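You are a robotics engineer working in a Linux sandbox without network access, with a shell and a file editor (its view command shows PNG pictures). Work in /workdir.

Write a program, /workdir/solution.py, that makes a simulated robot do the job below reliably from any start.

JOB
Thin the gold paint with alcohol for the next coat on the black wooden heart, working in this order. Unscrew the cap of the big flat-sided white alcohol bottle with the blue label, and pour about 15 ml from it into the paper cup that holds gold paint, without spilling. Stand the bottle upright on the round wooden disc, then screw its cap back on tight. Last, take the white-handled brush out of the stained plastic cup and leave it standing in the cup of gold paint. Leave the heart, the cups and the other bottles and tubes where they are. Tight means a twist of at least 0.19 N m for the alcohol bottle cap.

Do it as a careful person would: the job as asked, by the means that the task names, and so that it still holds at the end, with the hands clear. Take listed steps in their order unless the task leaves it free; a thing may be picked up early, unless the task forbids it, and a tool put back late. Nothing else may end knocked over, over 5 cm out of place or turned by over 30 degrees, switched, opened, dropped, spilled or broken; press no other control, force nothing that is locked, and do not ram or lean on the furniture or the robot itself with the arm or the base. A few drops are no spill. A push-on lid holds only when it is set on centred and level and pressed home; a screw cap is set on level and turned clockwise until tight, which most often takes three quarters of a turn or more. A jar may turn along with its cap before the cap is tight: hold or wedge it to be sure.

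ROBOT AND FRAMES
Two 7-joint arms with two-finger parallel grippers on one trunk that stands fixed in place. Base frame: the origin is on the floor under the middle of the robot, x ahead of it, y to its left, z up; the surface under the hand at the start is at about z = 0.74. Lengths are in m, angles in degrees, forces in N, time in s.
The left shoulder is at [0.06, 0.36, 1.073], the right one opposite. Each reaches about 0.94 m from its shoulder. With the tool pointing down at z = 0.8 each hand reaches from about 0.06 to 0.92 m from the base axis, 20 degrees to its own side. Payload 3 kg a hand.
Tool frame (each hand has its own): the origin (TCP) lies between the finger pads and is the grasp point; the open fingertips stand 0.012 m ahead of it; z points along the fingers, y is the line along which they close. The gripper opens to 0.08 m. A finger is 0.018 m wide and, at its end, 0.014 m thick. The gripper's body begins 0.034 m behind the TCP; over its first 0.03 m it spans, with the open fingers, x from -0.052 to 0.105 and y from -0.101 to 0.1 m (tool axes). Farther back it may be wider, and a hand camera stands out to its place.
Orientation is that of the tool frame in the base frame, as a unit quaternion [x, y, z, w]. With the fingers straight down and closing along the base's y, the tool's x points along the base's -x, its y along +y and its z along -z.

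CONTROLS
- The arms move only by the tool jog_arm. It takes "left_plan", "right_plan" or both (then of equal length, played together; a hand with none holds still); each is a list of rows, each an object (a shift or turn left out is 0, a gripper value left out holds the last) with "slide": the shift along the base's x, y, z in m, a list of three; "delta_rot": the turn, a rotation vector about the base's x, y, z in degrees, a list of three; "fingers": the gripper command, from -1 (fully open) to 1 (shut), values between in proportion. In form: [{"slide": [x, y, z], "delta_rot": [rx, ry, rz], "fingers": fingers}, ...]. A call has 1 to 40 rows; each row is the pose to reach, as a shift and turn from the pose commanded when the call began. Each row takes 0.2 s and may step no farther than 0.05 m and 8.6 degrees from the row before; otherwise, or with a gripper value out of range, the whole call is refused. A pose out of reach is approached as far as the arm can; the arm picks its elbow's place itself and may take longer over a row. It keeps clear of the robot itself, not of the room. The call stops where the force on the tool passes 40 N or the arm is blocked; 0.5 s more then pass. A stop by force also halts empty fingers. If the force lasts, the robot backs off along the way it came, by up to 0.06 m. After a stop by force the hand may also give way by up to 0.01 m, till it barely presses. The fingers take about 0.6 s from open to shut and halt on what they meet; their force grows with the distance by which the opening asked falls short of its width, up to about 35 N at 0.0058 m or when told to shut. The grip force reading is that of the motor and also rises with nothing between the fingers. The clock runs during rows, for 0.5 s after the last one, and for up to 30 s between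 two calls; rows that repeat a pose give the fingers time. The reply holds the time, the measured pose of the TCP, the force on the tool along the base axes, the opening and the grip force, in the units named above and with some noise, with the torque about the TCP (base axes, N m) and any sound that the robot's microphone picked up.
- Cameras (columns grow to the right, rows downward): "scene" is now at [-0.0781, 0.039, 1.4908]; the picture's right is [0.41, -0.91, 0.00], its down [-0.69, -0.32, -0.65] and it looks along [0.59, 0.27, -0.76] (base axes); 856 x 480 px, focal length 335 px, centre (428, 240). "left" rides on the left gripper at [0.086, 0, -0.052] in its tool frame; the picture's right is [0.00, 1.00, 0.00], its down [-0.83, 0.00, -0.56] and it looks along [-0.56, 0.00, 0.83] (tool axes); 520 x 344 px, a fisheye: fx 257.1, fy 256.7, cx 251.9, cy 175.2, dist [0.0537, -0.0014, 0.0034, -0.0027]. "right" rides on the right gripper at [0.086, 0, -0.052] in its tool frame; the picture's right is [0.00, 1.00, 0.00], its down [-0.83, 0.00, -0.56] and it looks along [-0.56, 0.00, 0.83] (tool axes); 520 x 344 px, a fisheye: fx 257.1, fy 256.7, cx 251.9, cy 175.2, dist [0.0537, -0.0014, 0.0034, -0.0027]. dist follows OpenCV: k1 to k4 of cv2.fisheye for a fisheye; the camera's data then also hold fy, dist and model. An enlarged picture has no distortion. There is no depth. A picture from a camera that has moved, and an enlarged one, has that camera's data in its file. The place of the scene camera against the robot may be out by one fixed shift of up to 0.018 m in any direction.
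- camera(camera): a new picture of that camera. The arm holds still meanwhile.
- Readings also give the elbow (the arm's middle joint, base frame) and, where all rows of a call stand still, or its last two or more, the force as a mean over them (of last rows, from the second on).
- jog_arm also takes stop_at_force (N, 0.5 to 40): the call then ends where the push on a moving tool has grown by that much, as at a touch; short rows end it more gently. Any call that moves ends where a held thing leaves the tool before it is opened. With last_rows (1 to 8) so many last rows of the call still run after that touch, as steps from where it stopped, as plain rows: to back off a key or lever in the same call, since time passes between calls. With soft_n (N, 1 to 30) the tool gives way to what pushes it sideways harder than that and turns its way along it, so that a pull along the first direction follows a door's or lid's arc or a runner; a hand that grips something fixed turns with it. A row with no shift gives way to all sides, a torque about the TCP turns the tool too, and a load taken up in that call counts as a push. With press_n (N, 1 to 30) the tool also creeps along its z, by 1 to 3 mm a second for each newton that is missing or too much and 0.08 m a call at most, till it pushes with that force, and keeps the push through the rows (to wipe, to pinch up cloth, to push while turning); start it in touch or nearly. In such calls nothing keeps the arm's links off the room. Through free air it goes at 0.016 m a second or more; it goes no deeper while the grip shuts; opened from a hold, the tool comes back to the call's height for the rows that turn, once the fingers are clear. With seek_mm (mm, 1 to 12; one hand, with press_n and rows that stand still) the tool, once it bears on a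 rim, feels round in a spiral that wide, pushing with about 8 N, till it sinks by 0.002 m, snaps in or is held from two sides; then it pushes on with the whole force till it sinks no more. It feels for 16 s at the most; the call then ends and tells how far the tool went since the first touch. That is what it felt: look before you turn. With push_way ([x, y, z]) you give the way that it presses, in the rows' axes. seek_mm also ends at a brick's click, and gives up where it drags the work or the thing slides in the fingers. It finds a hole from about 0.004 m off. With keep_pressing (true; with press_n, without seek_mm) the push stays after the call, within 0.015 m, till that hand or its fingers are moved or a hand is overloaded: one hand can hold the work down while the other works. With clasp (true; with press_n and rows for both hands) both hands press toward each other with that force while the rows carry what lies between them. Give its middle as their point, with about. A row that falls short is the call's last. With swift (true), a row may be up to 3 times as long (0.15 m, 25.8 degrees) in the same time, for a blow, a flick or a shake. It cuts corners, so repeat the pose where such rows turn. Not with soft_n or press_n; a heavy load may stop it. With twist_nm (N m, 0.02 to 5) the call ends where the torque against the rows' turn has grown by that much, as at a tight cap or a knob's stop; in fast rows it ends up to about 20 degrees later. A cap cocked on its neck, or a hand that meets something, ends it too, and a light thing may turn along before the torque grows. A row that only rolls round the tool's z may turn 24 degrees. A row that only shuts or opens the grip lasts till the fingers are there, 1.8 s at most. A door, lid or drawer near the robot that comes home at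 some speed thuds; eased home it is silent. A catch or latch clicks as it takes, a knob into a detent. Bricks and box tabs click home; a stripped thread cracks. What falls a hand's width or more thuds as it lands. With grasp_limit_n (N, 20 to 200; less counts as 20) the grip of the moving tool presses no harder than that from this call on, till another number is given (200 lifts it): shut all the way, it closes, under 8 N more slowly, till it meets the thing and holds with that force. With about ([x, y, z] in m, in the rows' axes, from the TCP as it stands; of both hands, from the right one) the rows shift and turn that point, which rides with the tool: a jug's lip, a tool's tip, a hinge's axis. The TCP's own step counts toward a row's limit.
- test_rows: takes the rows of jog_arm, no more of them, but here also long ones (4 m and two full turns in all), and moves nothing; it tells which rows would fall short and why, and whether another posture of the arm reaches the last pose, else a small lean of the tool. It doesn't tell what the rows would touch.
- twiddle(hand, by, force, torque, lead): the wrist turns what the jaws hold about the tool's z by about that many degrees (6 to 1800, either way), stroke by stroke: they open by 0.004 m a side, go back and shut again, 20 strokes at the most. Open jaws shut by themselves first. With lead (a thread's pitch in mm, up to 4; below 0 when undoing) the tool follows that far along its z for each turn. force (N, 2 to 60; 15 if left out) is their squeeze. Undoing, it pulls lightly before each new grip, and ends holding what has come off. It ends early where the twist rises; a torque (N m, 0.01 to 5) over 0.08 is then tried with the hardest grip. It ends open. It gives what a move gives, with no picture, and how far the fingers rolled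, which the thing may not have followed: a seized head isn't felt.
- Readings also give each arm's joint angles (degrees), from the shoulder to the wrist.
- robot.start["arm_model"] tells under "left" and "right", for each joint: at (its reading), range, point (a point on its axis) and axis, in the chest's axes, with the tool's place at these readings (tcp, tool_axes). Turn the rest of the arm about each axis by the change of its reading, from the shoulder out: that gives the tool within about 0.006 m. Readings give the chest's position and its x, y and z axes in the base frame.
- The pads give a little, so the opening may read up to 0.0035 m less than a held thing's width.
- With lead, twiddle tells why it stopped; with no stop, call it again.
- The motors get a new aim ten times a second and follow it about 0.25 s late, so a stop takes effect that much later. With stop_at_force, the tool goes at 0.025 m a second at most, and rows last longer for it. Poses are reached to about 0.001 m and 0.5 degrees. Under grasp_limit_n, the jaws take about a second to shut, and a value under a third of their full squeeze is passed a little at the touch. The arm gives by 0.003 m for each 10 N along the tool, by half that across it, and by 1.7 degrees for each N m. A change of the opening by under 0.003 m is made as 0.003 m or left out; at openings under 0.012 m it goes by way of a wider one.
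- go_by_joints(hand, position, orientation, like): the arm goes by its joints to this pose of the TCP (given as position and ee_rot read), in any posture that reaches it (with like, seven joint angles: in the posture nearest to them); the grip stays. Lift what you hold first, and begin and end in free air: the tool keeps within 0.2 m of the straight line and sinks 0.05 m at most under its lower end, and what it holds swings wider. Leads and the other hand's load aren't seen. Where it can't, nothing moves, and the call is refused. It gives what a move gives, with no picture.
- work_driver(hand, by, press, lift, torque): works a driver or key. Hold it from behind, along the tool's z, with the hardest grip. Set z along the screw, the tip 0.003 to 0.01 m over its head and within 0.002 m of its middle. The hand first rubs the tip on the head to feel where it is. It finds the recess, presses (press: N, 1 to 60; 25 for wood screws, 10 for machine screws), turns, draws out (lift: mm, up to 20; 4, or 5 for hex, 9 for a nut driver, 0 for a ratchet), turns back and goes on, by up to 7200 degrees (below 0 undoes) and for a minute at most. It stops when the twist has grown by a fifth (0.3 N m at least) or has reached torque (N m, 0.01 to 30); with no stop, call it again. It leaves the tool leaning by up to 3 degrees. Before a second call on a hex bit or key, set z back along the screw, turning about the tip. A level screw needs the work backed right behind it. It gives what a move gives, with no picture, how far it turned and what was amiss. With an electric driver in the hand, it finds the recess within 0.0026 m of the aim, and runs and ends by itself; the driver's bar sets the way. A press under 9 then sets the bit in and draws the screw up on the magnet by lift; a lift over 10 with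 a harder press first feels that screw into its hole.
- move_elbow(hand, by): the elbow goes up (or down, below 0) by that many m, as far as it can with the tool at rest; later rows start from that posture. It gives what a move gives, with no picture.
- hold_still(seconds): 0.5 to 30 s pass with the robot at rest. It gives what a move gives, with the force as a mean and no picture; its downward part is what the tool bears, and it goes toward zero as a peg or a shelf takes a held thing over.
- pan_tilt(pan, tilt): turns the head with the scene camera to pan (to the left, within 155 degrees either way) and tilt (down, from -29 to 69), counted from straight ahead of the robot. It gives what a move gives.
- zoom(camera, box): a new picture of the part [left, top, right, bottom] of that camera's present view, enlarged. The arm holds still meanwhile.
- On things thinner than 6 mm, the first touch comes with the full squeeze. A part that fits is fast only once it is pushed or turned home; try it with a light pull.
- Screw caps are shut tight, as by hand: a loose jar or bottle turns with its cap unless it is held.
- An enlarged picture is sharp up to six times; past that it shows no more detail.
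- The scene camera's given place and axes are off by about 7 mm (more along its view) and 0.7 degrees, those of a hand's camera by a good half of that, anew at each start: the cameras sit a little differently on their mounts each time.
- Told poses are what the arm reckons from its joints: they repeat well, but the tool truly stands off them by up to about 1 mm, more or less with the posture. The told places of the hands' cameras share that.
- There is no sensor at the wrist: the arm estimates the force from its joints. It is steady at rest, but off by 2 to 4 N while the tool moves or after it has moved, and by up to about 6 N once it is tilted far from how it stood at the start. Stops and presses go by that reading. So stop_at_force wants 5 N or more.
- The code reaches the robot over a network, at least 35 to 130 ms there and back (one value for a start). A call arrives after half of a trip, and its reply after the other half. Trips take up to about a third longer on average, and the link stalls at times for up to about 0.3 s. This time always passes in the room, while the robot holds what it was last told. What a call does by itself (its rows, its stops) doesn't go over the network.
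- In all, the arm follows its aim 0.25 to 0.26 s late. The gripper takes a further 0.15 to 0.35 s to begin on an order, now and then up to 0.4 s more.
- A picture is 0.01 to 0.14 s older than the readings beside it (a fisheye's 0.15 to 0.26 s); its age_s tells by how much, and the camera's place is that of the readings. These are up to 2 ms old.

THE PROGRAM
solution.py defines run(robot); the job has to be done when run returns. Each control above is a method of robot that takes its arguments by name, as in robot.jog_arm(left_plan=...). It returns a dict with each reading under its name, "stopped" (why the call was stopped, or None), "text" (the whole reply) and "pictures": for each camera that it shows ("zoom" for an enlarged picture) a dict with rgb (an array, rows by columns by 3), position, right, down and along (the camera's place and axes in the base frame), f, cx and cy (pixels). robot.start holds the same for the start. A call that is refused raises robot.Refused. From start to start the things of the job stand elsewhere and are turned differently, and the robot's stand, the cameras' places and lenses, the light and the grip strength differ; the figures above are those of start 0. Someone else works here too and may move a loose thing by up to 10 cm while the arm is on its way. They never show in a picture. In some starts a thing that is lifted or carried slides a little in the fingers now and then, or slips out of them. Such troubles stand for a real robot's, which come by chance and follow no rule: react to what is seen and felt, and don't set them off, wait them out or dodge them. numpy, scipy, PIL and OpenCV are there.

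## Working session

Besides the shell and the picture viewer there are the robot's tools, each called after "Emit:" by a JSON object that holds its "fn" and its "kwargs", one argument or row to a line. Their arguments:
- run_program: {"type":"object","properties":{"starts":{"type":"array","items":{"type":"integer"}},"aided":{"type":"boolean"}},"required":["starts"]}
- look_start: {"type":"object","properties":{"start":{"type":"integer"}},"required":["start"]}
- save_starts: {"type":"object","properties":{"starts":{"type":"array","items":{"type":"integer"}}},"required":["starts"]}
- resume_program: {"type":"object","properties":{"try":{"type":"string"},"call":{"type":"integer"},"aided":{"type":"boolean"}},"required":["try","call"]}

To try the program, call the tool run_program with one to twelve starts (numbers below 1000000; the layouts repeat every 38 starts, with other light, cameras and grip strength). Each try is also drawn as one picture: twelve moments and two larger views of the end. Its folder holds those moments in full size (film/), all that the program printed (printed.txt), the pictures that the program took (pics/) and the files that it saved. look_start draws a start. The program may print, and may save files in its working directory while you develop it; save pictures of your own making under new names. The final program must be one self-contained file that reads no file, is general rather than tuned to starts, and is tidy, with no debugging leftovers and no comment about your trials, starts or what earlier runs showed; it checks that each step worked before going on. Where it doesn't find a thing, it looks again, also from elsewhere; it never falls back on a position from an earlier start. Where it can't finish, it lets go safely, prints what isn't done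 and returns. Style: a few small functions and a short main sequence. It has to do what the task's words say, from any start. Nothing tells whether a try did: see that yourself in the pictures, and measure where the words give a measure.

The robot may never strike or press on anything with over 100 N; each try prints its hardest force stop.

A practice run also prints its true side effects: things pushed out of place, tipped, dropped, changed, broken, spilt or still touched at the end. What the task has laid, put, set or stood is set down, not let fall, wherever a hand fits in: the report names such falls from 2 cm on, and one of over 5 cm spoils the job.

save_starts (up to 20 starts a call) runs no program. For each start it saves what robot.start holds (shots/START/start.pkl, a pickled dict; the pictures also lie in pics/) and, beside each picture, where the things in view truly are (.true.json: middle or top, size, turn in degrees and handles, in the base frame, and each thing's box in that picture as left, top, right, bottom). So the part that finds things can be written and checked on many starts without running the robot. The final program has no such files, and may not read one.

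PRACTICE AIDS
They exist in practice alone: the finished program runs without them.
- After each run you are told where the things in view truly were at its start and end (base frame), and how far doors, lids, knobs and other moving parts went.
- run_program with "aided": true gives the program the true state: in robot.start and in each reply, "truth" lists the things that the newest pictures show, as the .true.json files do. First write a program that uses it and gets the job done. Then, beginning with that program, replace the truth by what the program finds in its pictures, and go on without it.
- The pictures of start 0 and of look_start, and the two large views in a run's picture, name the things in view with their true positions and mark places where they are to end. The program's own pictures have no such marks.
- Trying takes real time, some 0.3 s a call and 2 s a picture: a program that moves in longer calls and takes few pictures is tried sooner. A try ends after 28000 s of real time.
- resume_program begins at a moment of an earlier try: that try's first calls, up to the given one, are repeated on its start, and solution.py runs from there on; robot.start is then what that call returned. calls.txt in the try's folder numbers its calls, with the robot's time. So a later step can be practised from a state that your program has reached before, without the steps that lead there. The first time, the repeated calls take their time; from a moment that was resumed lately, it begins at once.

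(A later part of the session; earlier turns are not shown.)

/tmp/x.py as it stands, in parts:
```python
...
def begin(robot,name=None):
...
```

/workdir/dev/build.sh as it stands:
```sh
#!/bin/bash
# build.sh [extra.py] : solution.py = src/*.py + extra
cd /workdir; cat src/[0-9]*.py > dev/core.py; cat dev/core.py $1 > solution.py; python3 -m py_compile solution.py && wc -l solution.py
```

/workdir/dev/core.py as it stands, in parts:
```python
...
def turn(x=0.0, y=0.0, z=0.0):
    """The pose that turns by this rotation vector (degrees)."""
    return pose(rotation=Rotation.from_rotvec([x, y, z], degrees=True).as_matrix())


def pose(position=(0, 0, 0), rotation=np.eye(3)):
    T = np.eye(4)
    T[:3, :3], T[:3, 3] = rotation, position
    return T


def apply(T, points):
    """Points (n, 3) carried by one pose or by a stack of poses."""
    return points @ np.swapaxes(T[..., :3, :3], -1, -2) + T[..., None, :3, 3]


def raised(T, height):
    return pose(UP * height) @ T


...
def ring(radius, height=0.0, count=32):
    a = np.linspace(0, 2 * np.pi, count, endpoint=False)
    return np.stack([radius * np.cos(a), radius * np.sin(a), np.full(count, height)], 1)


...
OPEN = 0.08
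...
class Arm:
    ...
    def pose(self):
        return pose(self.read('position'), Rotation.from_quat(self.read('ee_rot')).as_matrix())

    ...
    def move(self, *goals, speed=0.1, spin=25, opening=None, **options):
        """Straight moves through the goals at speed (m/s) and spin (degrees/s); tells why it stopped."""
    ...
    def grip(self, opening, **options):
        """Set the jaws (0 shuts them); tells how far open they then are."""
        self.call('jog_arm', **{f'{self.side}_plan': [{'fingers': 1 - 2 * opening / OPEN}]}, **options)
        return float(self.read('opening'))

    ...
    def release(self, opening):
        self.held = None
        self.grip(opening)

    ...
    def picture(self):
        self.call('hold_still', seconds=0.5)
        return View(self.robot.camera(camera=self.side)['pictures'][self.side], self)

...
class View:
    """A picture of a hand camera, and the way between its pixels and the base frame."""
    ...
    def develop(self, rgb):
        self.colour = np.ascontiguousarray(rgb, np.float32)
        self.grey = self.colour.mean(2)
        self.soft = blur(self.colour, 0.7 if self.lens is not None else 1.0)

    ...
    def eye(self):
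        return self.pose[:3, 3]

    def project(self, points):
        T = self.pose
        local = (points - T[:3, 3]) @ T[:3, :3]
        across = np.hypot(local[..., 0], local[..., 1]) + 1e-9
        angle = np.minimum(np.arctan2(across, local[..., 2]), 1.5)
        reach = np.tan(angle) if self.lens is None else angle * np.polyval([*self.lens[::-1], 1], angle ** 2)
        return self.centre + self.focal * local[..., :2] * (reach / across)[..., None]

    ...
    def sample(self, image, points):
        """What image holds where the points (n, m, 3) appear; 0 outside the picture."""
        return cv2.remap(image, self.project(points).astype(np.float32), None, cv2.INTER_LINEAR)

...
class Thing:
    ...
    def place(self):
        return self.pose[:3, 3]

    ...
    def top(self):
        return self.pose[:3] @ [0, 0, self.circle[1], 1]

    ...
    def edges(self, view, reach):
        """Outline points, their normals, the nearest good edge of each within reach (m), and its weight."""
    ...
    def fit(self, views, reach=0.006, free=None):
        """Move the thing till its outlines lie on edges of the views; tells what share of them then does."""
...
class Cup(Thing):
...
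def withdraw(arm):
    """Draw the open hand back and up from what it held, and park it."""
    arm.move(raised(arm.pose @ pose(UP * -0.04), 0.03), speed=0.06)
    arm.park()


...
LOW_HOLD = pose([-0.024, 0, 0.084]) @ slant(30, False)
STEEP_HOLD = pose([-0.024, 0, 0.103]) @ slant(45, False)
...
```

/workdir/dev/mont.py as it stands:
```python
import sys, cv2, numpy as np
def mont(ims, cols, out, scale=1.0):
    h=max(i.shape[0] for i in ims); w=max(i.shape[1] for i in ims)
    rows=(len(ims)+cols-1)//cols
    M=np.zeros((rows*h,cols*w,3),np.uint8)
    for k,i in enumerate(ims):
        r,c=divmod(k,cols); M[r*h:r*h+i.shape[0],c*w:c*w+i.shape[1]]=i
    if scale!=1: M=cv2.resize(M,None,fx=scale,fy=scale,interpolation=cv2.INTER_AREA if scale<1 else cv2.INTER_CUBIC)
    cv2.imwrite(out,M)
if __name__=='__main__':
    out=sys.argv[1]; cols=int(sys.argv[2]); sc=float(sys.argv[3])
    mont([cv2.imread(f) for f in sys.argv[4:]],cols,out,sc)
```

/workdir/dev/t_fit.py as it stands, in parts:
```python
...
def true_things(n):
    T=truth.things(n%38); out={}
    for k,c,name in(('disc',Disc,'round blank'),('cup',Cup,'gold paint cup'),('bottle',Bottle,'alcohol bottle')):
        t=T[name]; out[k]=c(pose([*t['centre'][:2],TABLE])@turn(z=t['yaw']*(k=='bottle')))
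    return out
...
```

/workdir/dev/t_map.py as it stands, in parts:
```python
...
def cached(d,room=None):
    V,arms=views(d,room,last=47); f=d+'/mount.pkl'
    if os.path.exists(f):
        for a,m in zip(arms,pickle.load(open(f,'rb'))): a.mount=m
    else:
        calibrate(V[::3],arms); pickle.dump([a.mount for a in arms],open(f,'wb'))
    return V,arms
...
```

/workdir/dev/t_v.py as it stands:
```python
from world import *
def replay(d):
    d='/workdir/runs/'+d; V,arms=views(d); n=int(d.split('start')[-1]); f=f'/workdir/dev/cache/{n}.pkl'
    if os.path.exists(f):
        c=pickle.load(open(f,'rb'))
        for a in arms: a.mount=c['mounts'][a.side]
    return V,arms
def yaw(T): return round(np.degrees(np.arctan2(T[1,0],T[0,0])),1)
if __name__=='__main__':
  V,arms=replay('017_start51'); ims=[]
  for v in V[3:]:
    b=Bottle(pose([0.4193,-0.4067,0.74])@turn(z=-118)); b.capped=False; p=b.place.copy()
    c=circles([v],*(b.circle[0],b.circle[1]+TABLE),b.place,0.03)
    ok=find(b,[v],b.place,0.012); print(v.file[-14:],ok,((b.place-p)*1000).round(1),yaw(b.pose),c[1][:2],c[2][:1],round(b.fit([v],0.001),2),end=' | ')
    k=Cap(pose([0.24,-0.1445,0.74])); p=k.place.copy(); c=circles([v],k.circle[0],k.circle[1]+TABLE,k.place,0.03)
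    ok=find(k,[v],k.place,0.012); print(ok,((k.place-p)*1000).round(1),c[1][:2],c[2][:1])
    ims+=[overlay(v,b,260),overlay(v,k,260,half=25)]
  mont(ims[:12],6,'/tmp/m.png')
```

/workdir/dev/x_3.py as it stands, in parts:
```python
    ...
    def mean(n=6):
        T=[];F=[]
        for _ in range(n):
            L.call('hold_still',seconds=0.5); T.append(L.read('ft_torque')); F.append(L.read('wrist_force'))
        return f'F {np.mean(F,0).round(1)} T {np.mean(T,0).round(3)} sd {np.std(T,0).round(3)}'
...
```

View /tmp/m.png

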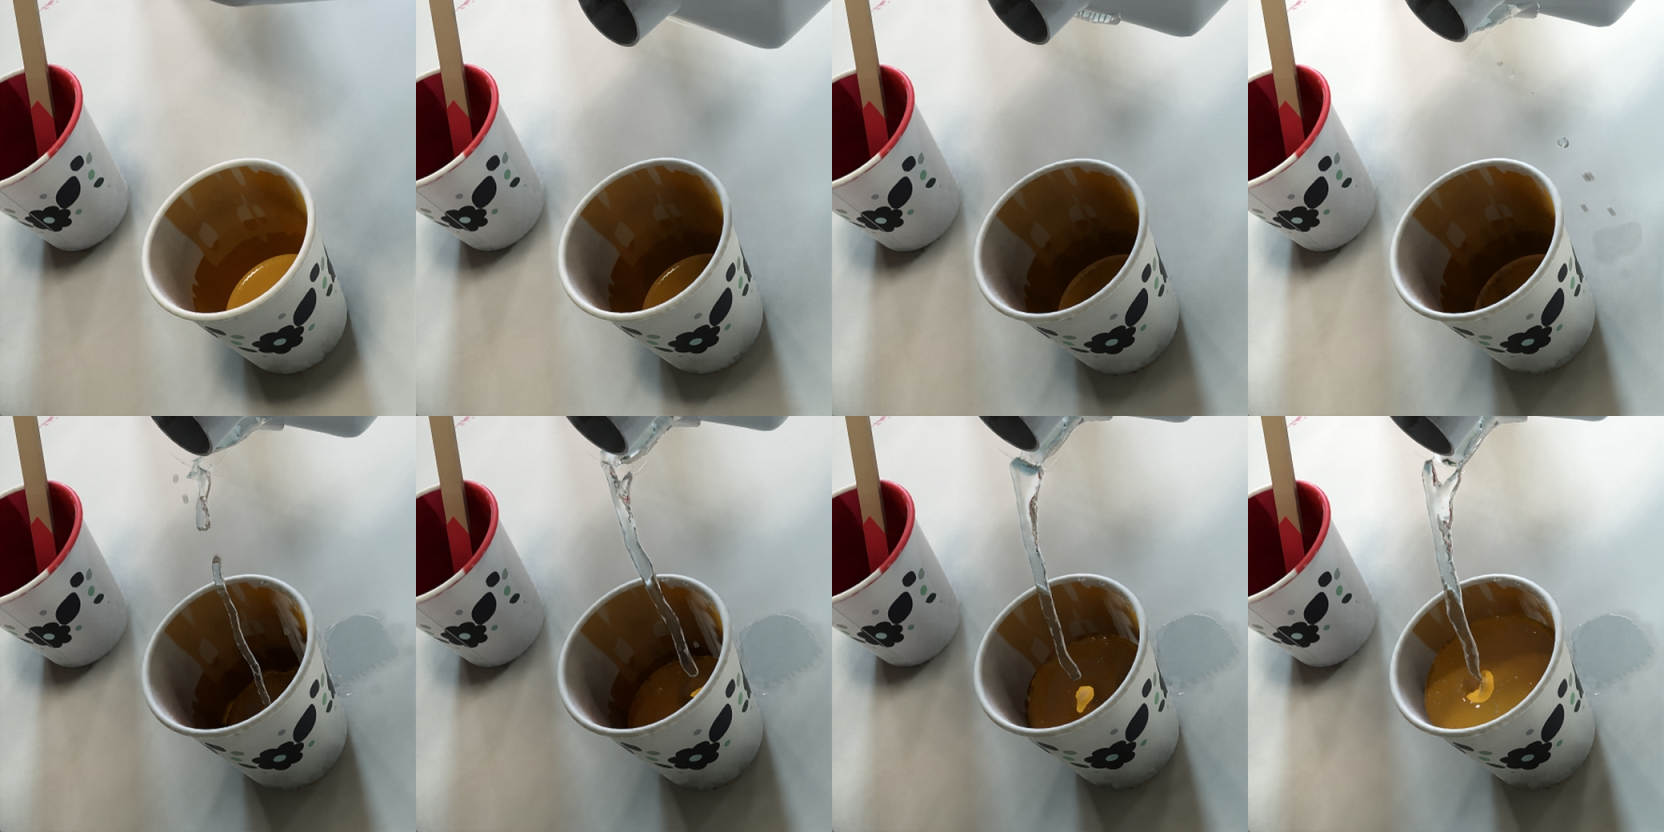

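```bash
cd /workdir; cat > /tmp/a.py <<'E'
from t_v import *
# liquid radius/height from survey views
for n in (38,41,43,46,47,51,55,61,64,69,74,75):
    V,arms=cached(f'/workdir/runs/012_start{n}'); c=true_things(n)['cup']; U=[v for v in V if np.linalg.norm(v.eye[:2]-c.place[:2])<0.28 and v.sample(v.clear,c.top[None,None])>0.5]
    c.fit(U,0.003); H=np.arange(0.003,0.02,0.0005); Rr=np.arange(0.016,0.023,0.00025); S=np.zeros((len(H),len(Rr)))
    for v in U:
        L=np.log(v.colour[...,:2].sum(2)+20)
        for i,h in enumerate(H):
            P=c.place+np.array([ring(r,h,48) for r in Rr]); d=v.eye-P; at=P+d*((0.055-h)/d[...,2:]); vis=np.linalg.norm((at-c.place)[...,:2],axis=2)<0.021
            S[i]+=(vis*(v.sample(L,P-ring(0.001,0,48))-v.sample(L,P+ring(0.001,0,48)))).sum(1)/(vis.sum(1)+8)
    i,j=np.unravel_index(S.argmax(),S.shape); print(n,len(U),H[i].round(4),Rr[j].round(4),(S.max()/len(U)).round(2))
E
/tmp/py /tmp/a.py; cat > /tmp/b.py <<'E'
from t_v import *
import json
class A: mount=np.eye(4); pose=np.eye(4)
def V1(f):
    v=View.__new__(View); p=pic(f); v.arm=A; v.nominal=pose(p['position'],Rotation.from_matrix(np.column_stack([p[k] for k in('right','down','along')])).as_matrix()); v.focal=np.array([p['f']]*2); v.centre=np.array([p['cx'],p['cy']])-.5; v.lens=None; v.develop(p['rgb']); v.depth=np.full(v.grey.shape,9,np.float32); v.clear=v.depth/9; return v
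V=[V1(f'/workdir/runs/010_start13/pics/{k}_zoom.png') for k in ('089','109','114','116','118','120','122','124')]
c=Cup(pose([0.499,0.133,0.74])); print(c.fit(V[:1],0.012),c.fit(V[:1],0.003),c.place,V[0].eye-c.place)
class Outer(Thing): pass
for r0 in (0.018,0.0185,0.019,0.0195,0.02,0.0205):
  for r1 in (0.025,0.0255,0.026):
    Outer.parts=[np.vstack([ring(r0,0),ring(r1,0.053)])]; o=Outer(c.pose); pts,nor,edge,w,scale=o.edges(V[0],0.0015); m=((V[0].project(apply(o.pose,pts))-edge)*nor).sum(1)/scale
    lo=pts[:,2]<0.05; print(r0,r1,np.mean((w*np.exp(-0.5*(m/0.0004)**2))[lo]).round(2),end=' | ')
  print()
ims=[]
for v in V:
    far=np.degrees(np.arctan2(*(c.place-v.eye)[1::-1])); phi=np.radians(far+np.linspace(-70,70,57)); h=np.arange(0.0,0.055,0.00025)[::-1,None]; r=0.0185+0.115*h
    P=c.place+np.stack(np.broadcast_arrays(r*np.cos(phi),r*np.sin(phi),h),-1); W=v.sample(v.soft,P)
    ims.append(cv2.resize(np.clip(W[...,::-1]*2,0,255).astype(np.uint8),(220,440),interpolation=cv2.INTER_NEAREST))
mont(ims,8,'/tmp/m.png')
E
/tmp/py /tmp/b.py
```

```text
38 7 0.015 0.0193 0.27
41 6 0.018 0.018 0.13
43 12 0.013 0.0193 0.23
46 12 0.0145 0.0188 0.17
47 10 0.0165 0.0183 0.16
51 7 0.018 0.0178 0.18
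55 13 0.016 0.019 0.17
61 10 0.006 0.022 0.28
64 8 0.0105 0.02 0.25
69 8 0.0195 0.0162 0.12
74 9 0.0145 0.0188 0.22
75 7 0.013 0.0193 0.25
0.5189423 0.55348307 [0.5033 0.1285 0.74  ] [-0.1244  0.2024  0.3264]
0.018 0.025 0.39 | 0.018 0.0255 0.4 | 0.018 0.026 0.4 | 
0.0185 0.025 0.4 | 0.0185 0.0255 0.33 | 0.0185 0.026 0.31 | 
0.019 0.025 0.4 | 0.019 0.0255 0.39 | 0.019 0.026 0.44 | 
0.0195 0.025 0.61 | 0.0195 0.0255 0.67 | 0.0195 0.026 0.71 | 
0.02 0.025 0.61 | 0.02 0.0255 0.6 | 0.02 0.026 0.62 | 
0.0205 0.025 0.45 | 0.0205 0.0255 0.41 | 0.0205 0.026 0.41 | 
```

View /tmp/m.png

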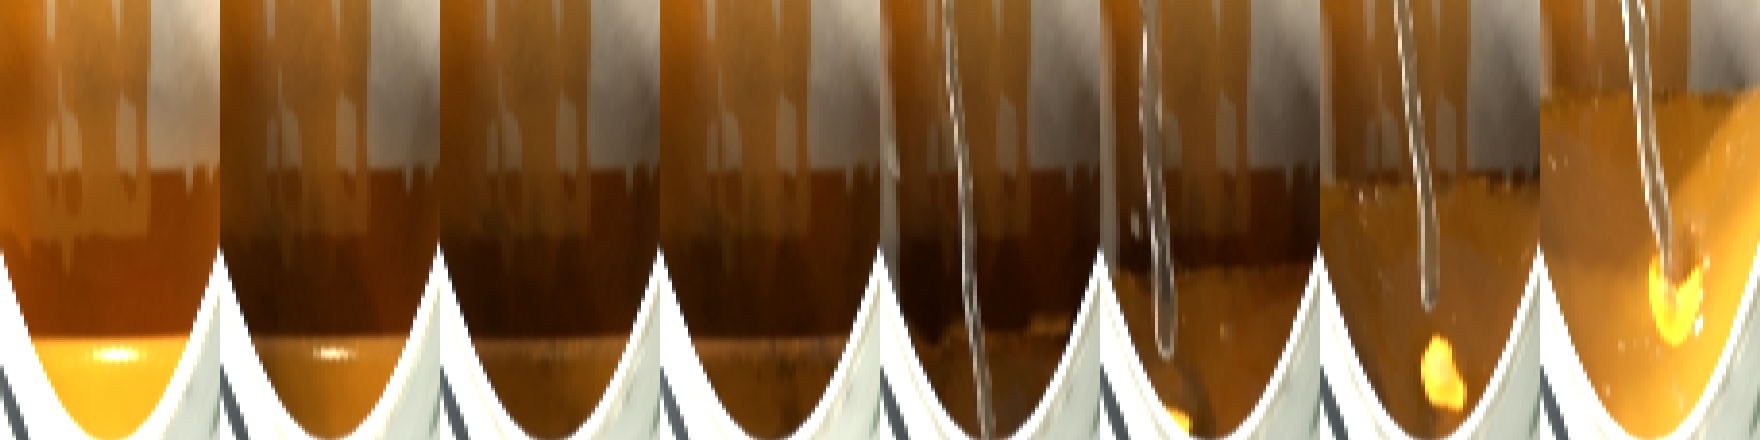

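```bash
cd /workdir; cat > dev/x_6.py <<'E'
def run(robot):
    robot,arms,things=begin(robot,'c0.3743'); R,L=arms; bottle,cup,disc,tumbler,brush,cap=things
    R.release(0.06); withdraw(R); home=L.pose; B=pose([0.359,-0.153,0.746])@turn(z=-87)
    for hold,d in ((LOW_HOLD,np.eye(4)),(LOW_HOLD,pose([0,0,0.008])),(LOW_HOLD,pose([-0.005,0,0.025])),(STEEP_HOLD,np.eye(4)),(STEEP_HOLD,pose([-0.004,0,0.01]))):
        L.release(OPEN); L.move(B@d@hold,speed=0.05); L.grip(0); T=L.pose; L.move(raised(T,0.03),speed=0.03); L.picture(); L.move(raised(T,0.09)@turn(y=40),speed=0.05); L.picture(); L.move(raised(T,0.02),T,speed=0.04)
E
cat dev/x_common.py dev/x_6.py > /tmp/x.py; dev/build.sh /tmp/x.py; tail -2 runs/020_start51/calls.txt
```

```text
1346 solution.py
270 501.2 s hold_still
271 501.3 s camera
```

Emit:
{"fn": "resume_program", "kwargs": {
  "try": "020_start51",
  "call": 271,
  "aided": true
}}

```text
start 51: the program ran to its end; ended at 588 s after 63 calls; force stops 0; side effects: alcohol bottle is still touched; picture: runs/021_start51/film.png
truly, at the start (base frame, m): alcohol bottle middle [0.93, 0.114, 0.823], turned 92.0 degrees; gold paint cup middle [0.499, 0.133, 0.768], turned 99.0 degrees; round blank middle [0.35, -0.15, 0.743], turned -14.0 degrees; art brush middle [0.822, 0.133, 0.814], turned 179.0 degrees; gold paint flip lid middle [0.532, -0.154, 0.836], turned to -0.0 degrees (shut 0.0, open 150.0); pearl paint flip lid middle [0.557, -0.098, 0.836], turned to -0.0 degrees (shut 0.0, open 150.0); gold paint cap middle [0.532, -0.154, 0.824], turned -1.0 degrees; pearl paint cap middle [0.557, -0.098, 0.824], turned -5.0 degrees; gold paint bottle middle [0.532, -0.154, 0.784], turned -1.0 degrees; pearl paint bottle middle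 [0.557, -0.098, 0.784], turned -5.0 degrees; red paint tube middle [0.623, 0.16, 0.83], turned 173.0 degrees; texture paste tube middle [0.68, 0.189, 0.837], turned 169.0 degrees; red stir stick middle [0.577, 0.046, 0.791], turned -20.0 degrees; portion cup middle [0.694, -0.17, 0.766], turned 161.0 degrees; tube cap middle [0.623, 0.16, 0.751], turned 173.0 degrees; red paint cup middle [0.585, 0.061, 0.768], turned -6.0 degrees
truly, at the end (base frame, m): alcohol bottle middle [0.358, -0.155, 0.829], turned -86.0 degrees; round blank middle [0.35, -0.15, 0.743], turned -14.0 degrees; art brush middle [0.822, 0.133, 0.814], turned 179.0 degrees; alcohol bottle cap middle [0.359, -0.154, 0.908], turned -60.0 degrees; gold paint flip lid middle [0.532, -0.154, 0.836], turned to -0.0 degrees (shut 0.0, open 150.0); gold paint cap middle [0.532, -0.154, 0.824], turned -1.0 degrees; gold paint bottle middle [0.532, -0.154, 0.784], turned -1.0 degrees; pearl paint flip lid middle [0.557, -0.098, 0.836], turned to -0.0 degrees (shut 0.0, open 150.0); pearl paint cap middle [0.557, -0.098, 0.824], turned -5.0 degrees; pearl paint bottle middle [0.557, -0.098, 0.784], turned -5.0 degrees; red stir stick middle [0.577, 0.046, 0.791], turned -20.0 degrees; red paint cup middle [0.585, 0.061, 0.768], turned -6.0 degrees; portion cup middle [0.694, -0.17, 0.766], turned 161.0 degrees; portion cup middle [0.691, -0.299, 0.766], turned 157.0 degrees; red paint tube middle [0.623, 0.16, 0.83], turned 173.0 degrees; tube cap middle [0.623, 0.16, 0.751], turned 173.0 degrees
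truly, parts that move: gold paint flip lid turns from 0 (shut) to 150 (open) degrees: -0 at the start, -0 to -0 on the way, -0 at the end; pearl paint flip lid turns from 0 (shut) to 150 (open) degrees: -0 at the start, -0 to -0 on the way, -0 at the end
```

```bash
cd /workdir; python3 dev/mont.py /tmp/m.png 4 0.9 $(ls runs/021_start51/pics/*left.png | tail -10)
```

```text
(no output)
```

View /tmp/m.png

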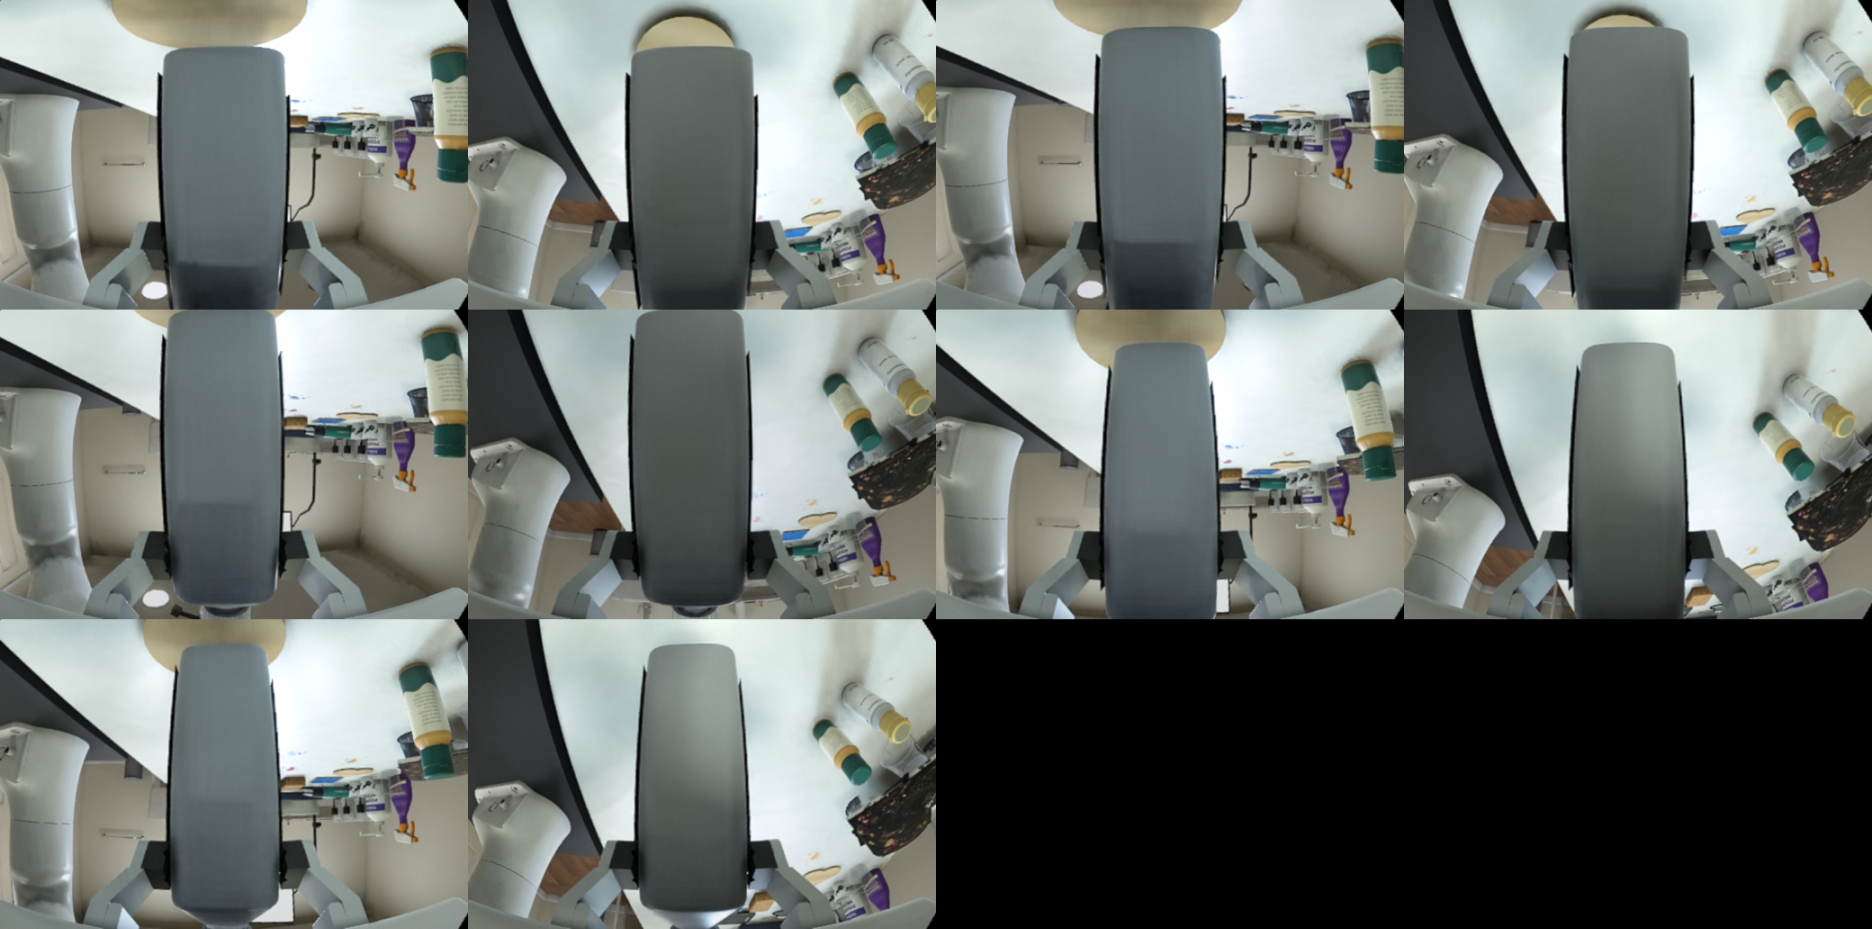

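```bash
cd /workdir; ls; ls dev src runs 2>/dev/null; ls /tmp/py; wc -l src/*.py dev/src/*.py 2>/dev/null; cat dev/build.sh
```

```text
__pycache__
dev
pics
runs
shots
solution.py
src
start0
dev:
__pycache__
build.sh
cache
core.py
fake.py
harness.py
kin.py
lg.py
lib.py
m0.png
m1.png
m2.png
mkcache.py
mont.py
recache.py
replay.py
t_b2.py
t_brush.py
t_cal.py
t_d.py
t_det.py
t_find.py
t_fing.py
t_fing2.py
t_fit.py
t_h.py
t_map.py
t_o.py
t_p2.py
t_p3.py
t_p4.py
t_p5.py
t_p6.py
t_plan.py
t_v.py
truth.py
util.py
world.npz
world.py
x_1.py
x_2.py
x_3.py
x_4.py
x_5.py
x_6.py
x_common.py
x_hand.py
x_survey.py

runs:
003_start5
004_start13
005_start13
006_start13
007_start13
008_start13
009_start13
010_start13
011_start0
011_start23
011_start3
011_start31
012_start38
012_start41
012_start43
012_start46
012_start47
012_start51
012_start55
012_start61
012_start64
012_start69
012_start74
012_start75
013_start13
014_start51
015_start51
016_start51
017_start51
017_start55
018_start43
018_start51
019_start43
019_start51
019_start55
020_start51
021_start51

src:
10_base.py
20_arm.py
25_view.py
28_things.py
29_calibrate.py
30_room.py
35_survey.py
40_handling.py
50_open.py
55_carry.py
70_close.py
/tmp/py
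   77 src/10_base.py
  315 src/20_arm.py
   93 src/25_view.py
  223 src/28_things.py
   55 src/29_calibrate.py
  113 src/30_room.py
   90 src/35_survey.py
  105 src/40_handling.py
  167 src/50_open.py
   46 src/55_carry.py
   24 src/70_close.py
 1308 total
#!/bin/bash
# build.sh [extra.py] : solution.py = src/*.py + extra
cd /workdir; cat src/[0-9]*.py > dev/core.py; cat dev/core.py $1 > solution.py; python3 -m py_compile solution.py && wc -l solution.py
```

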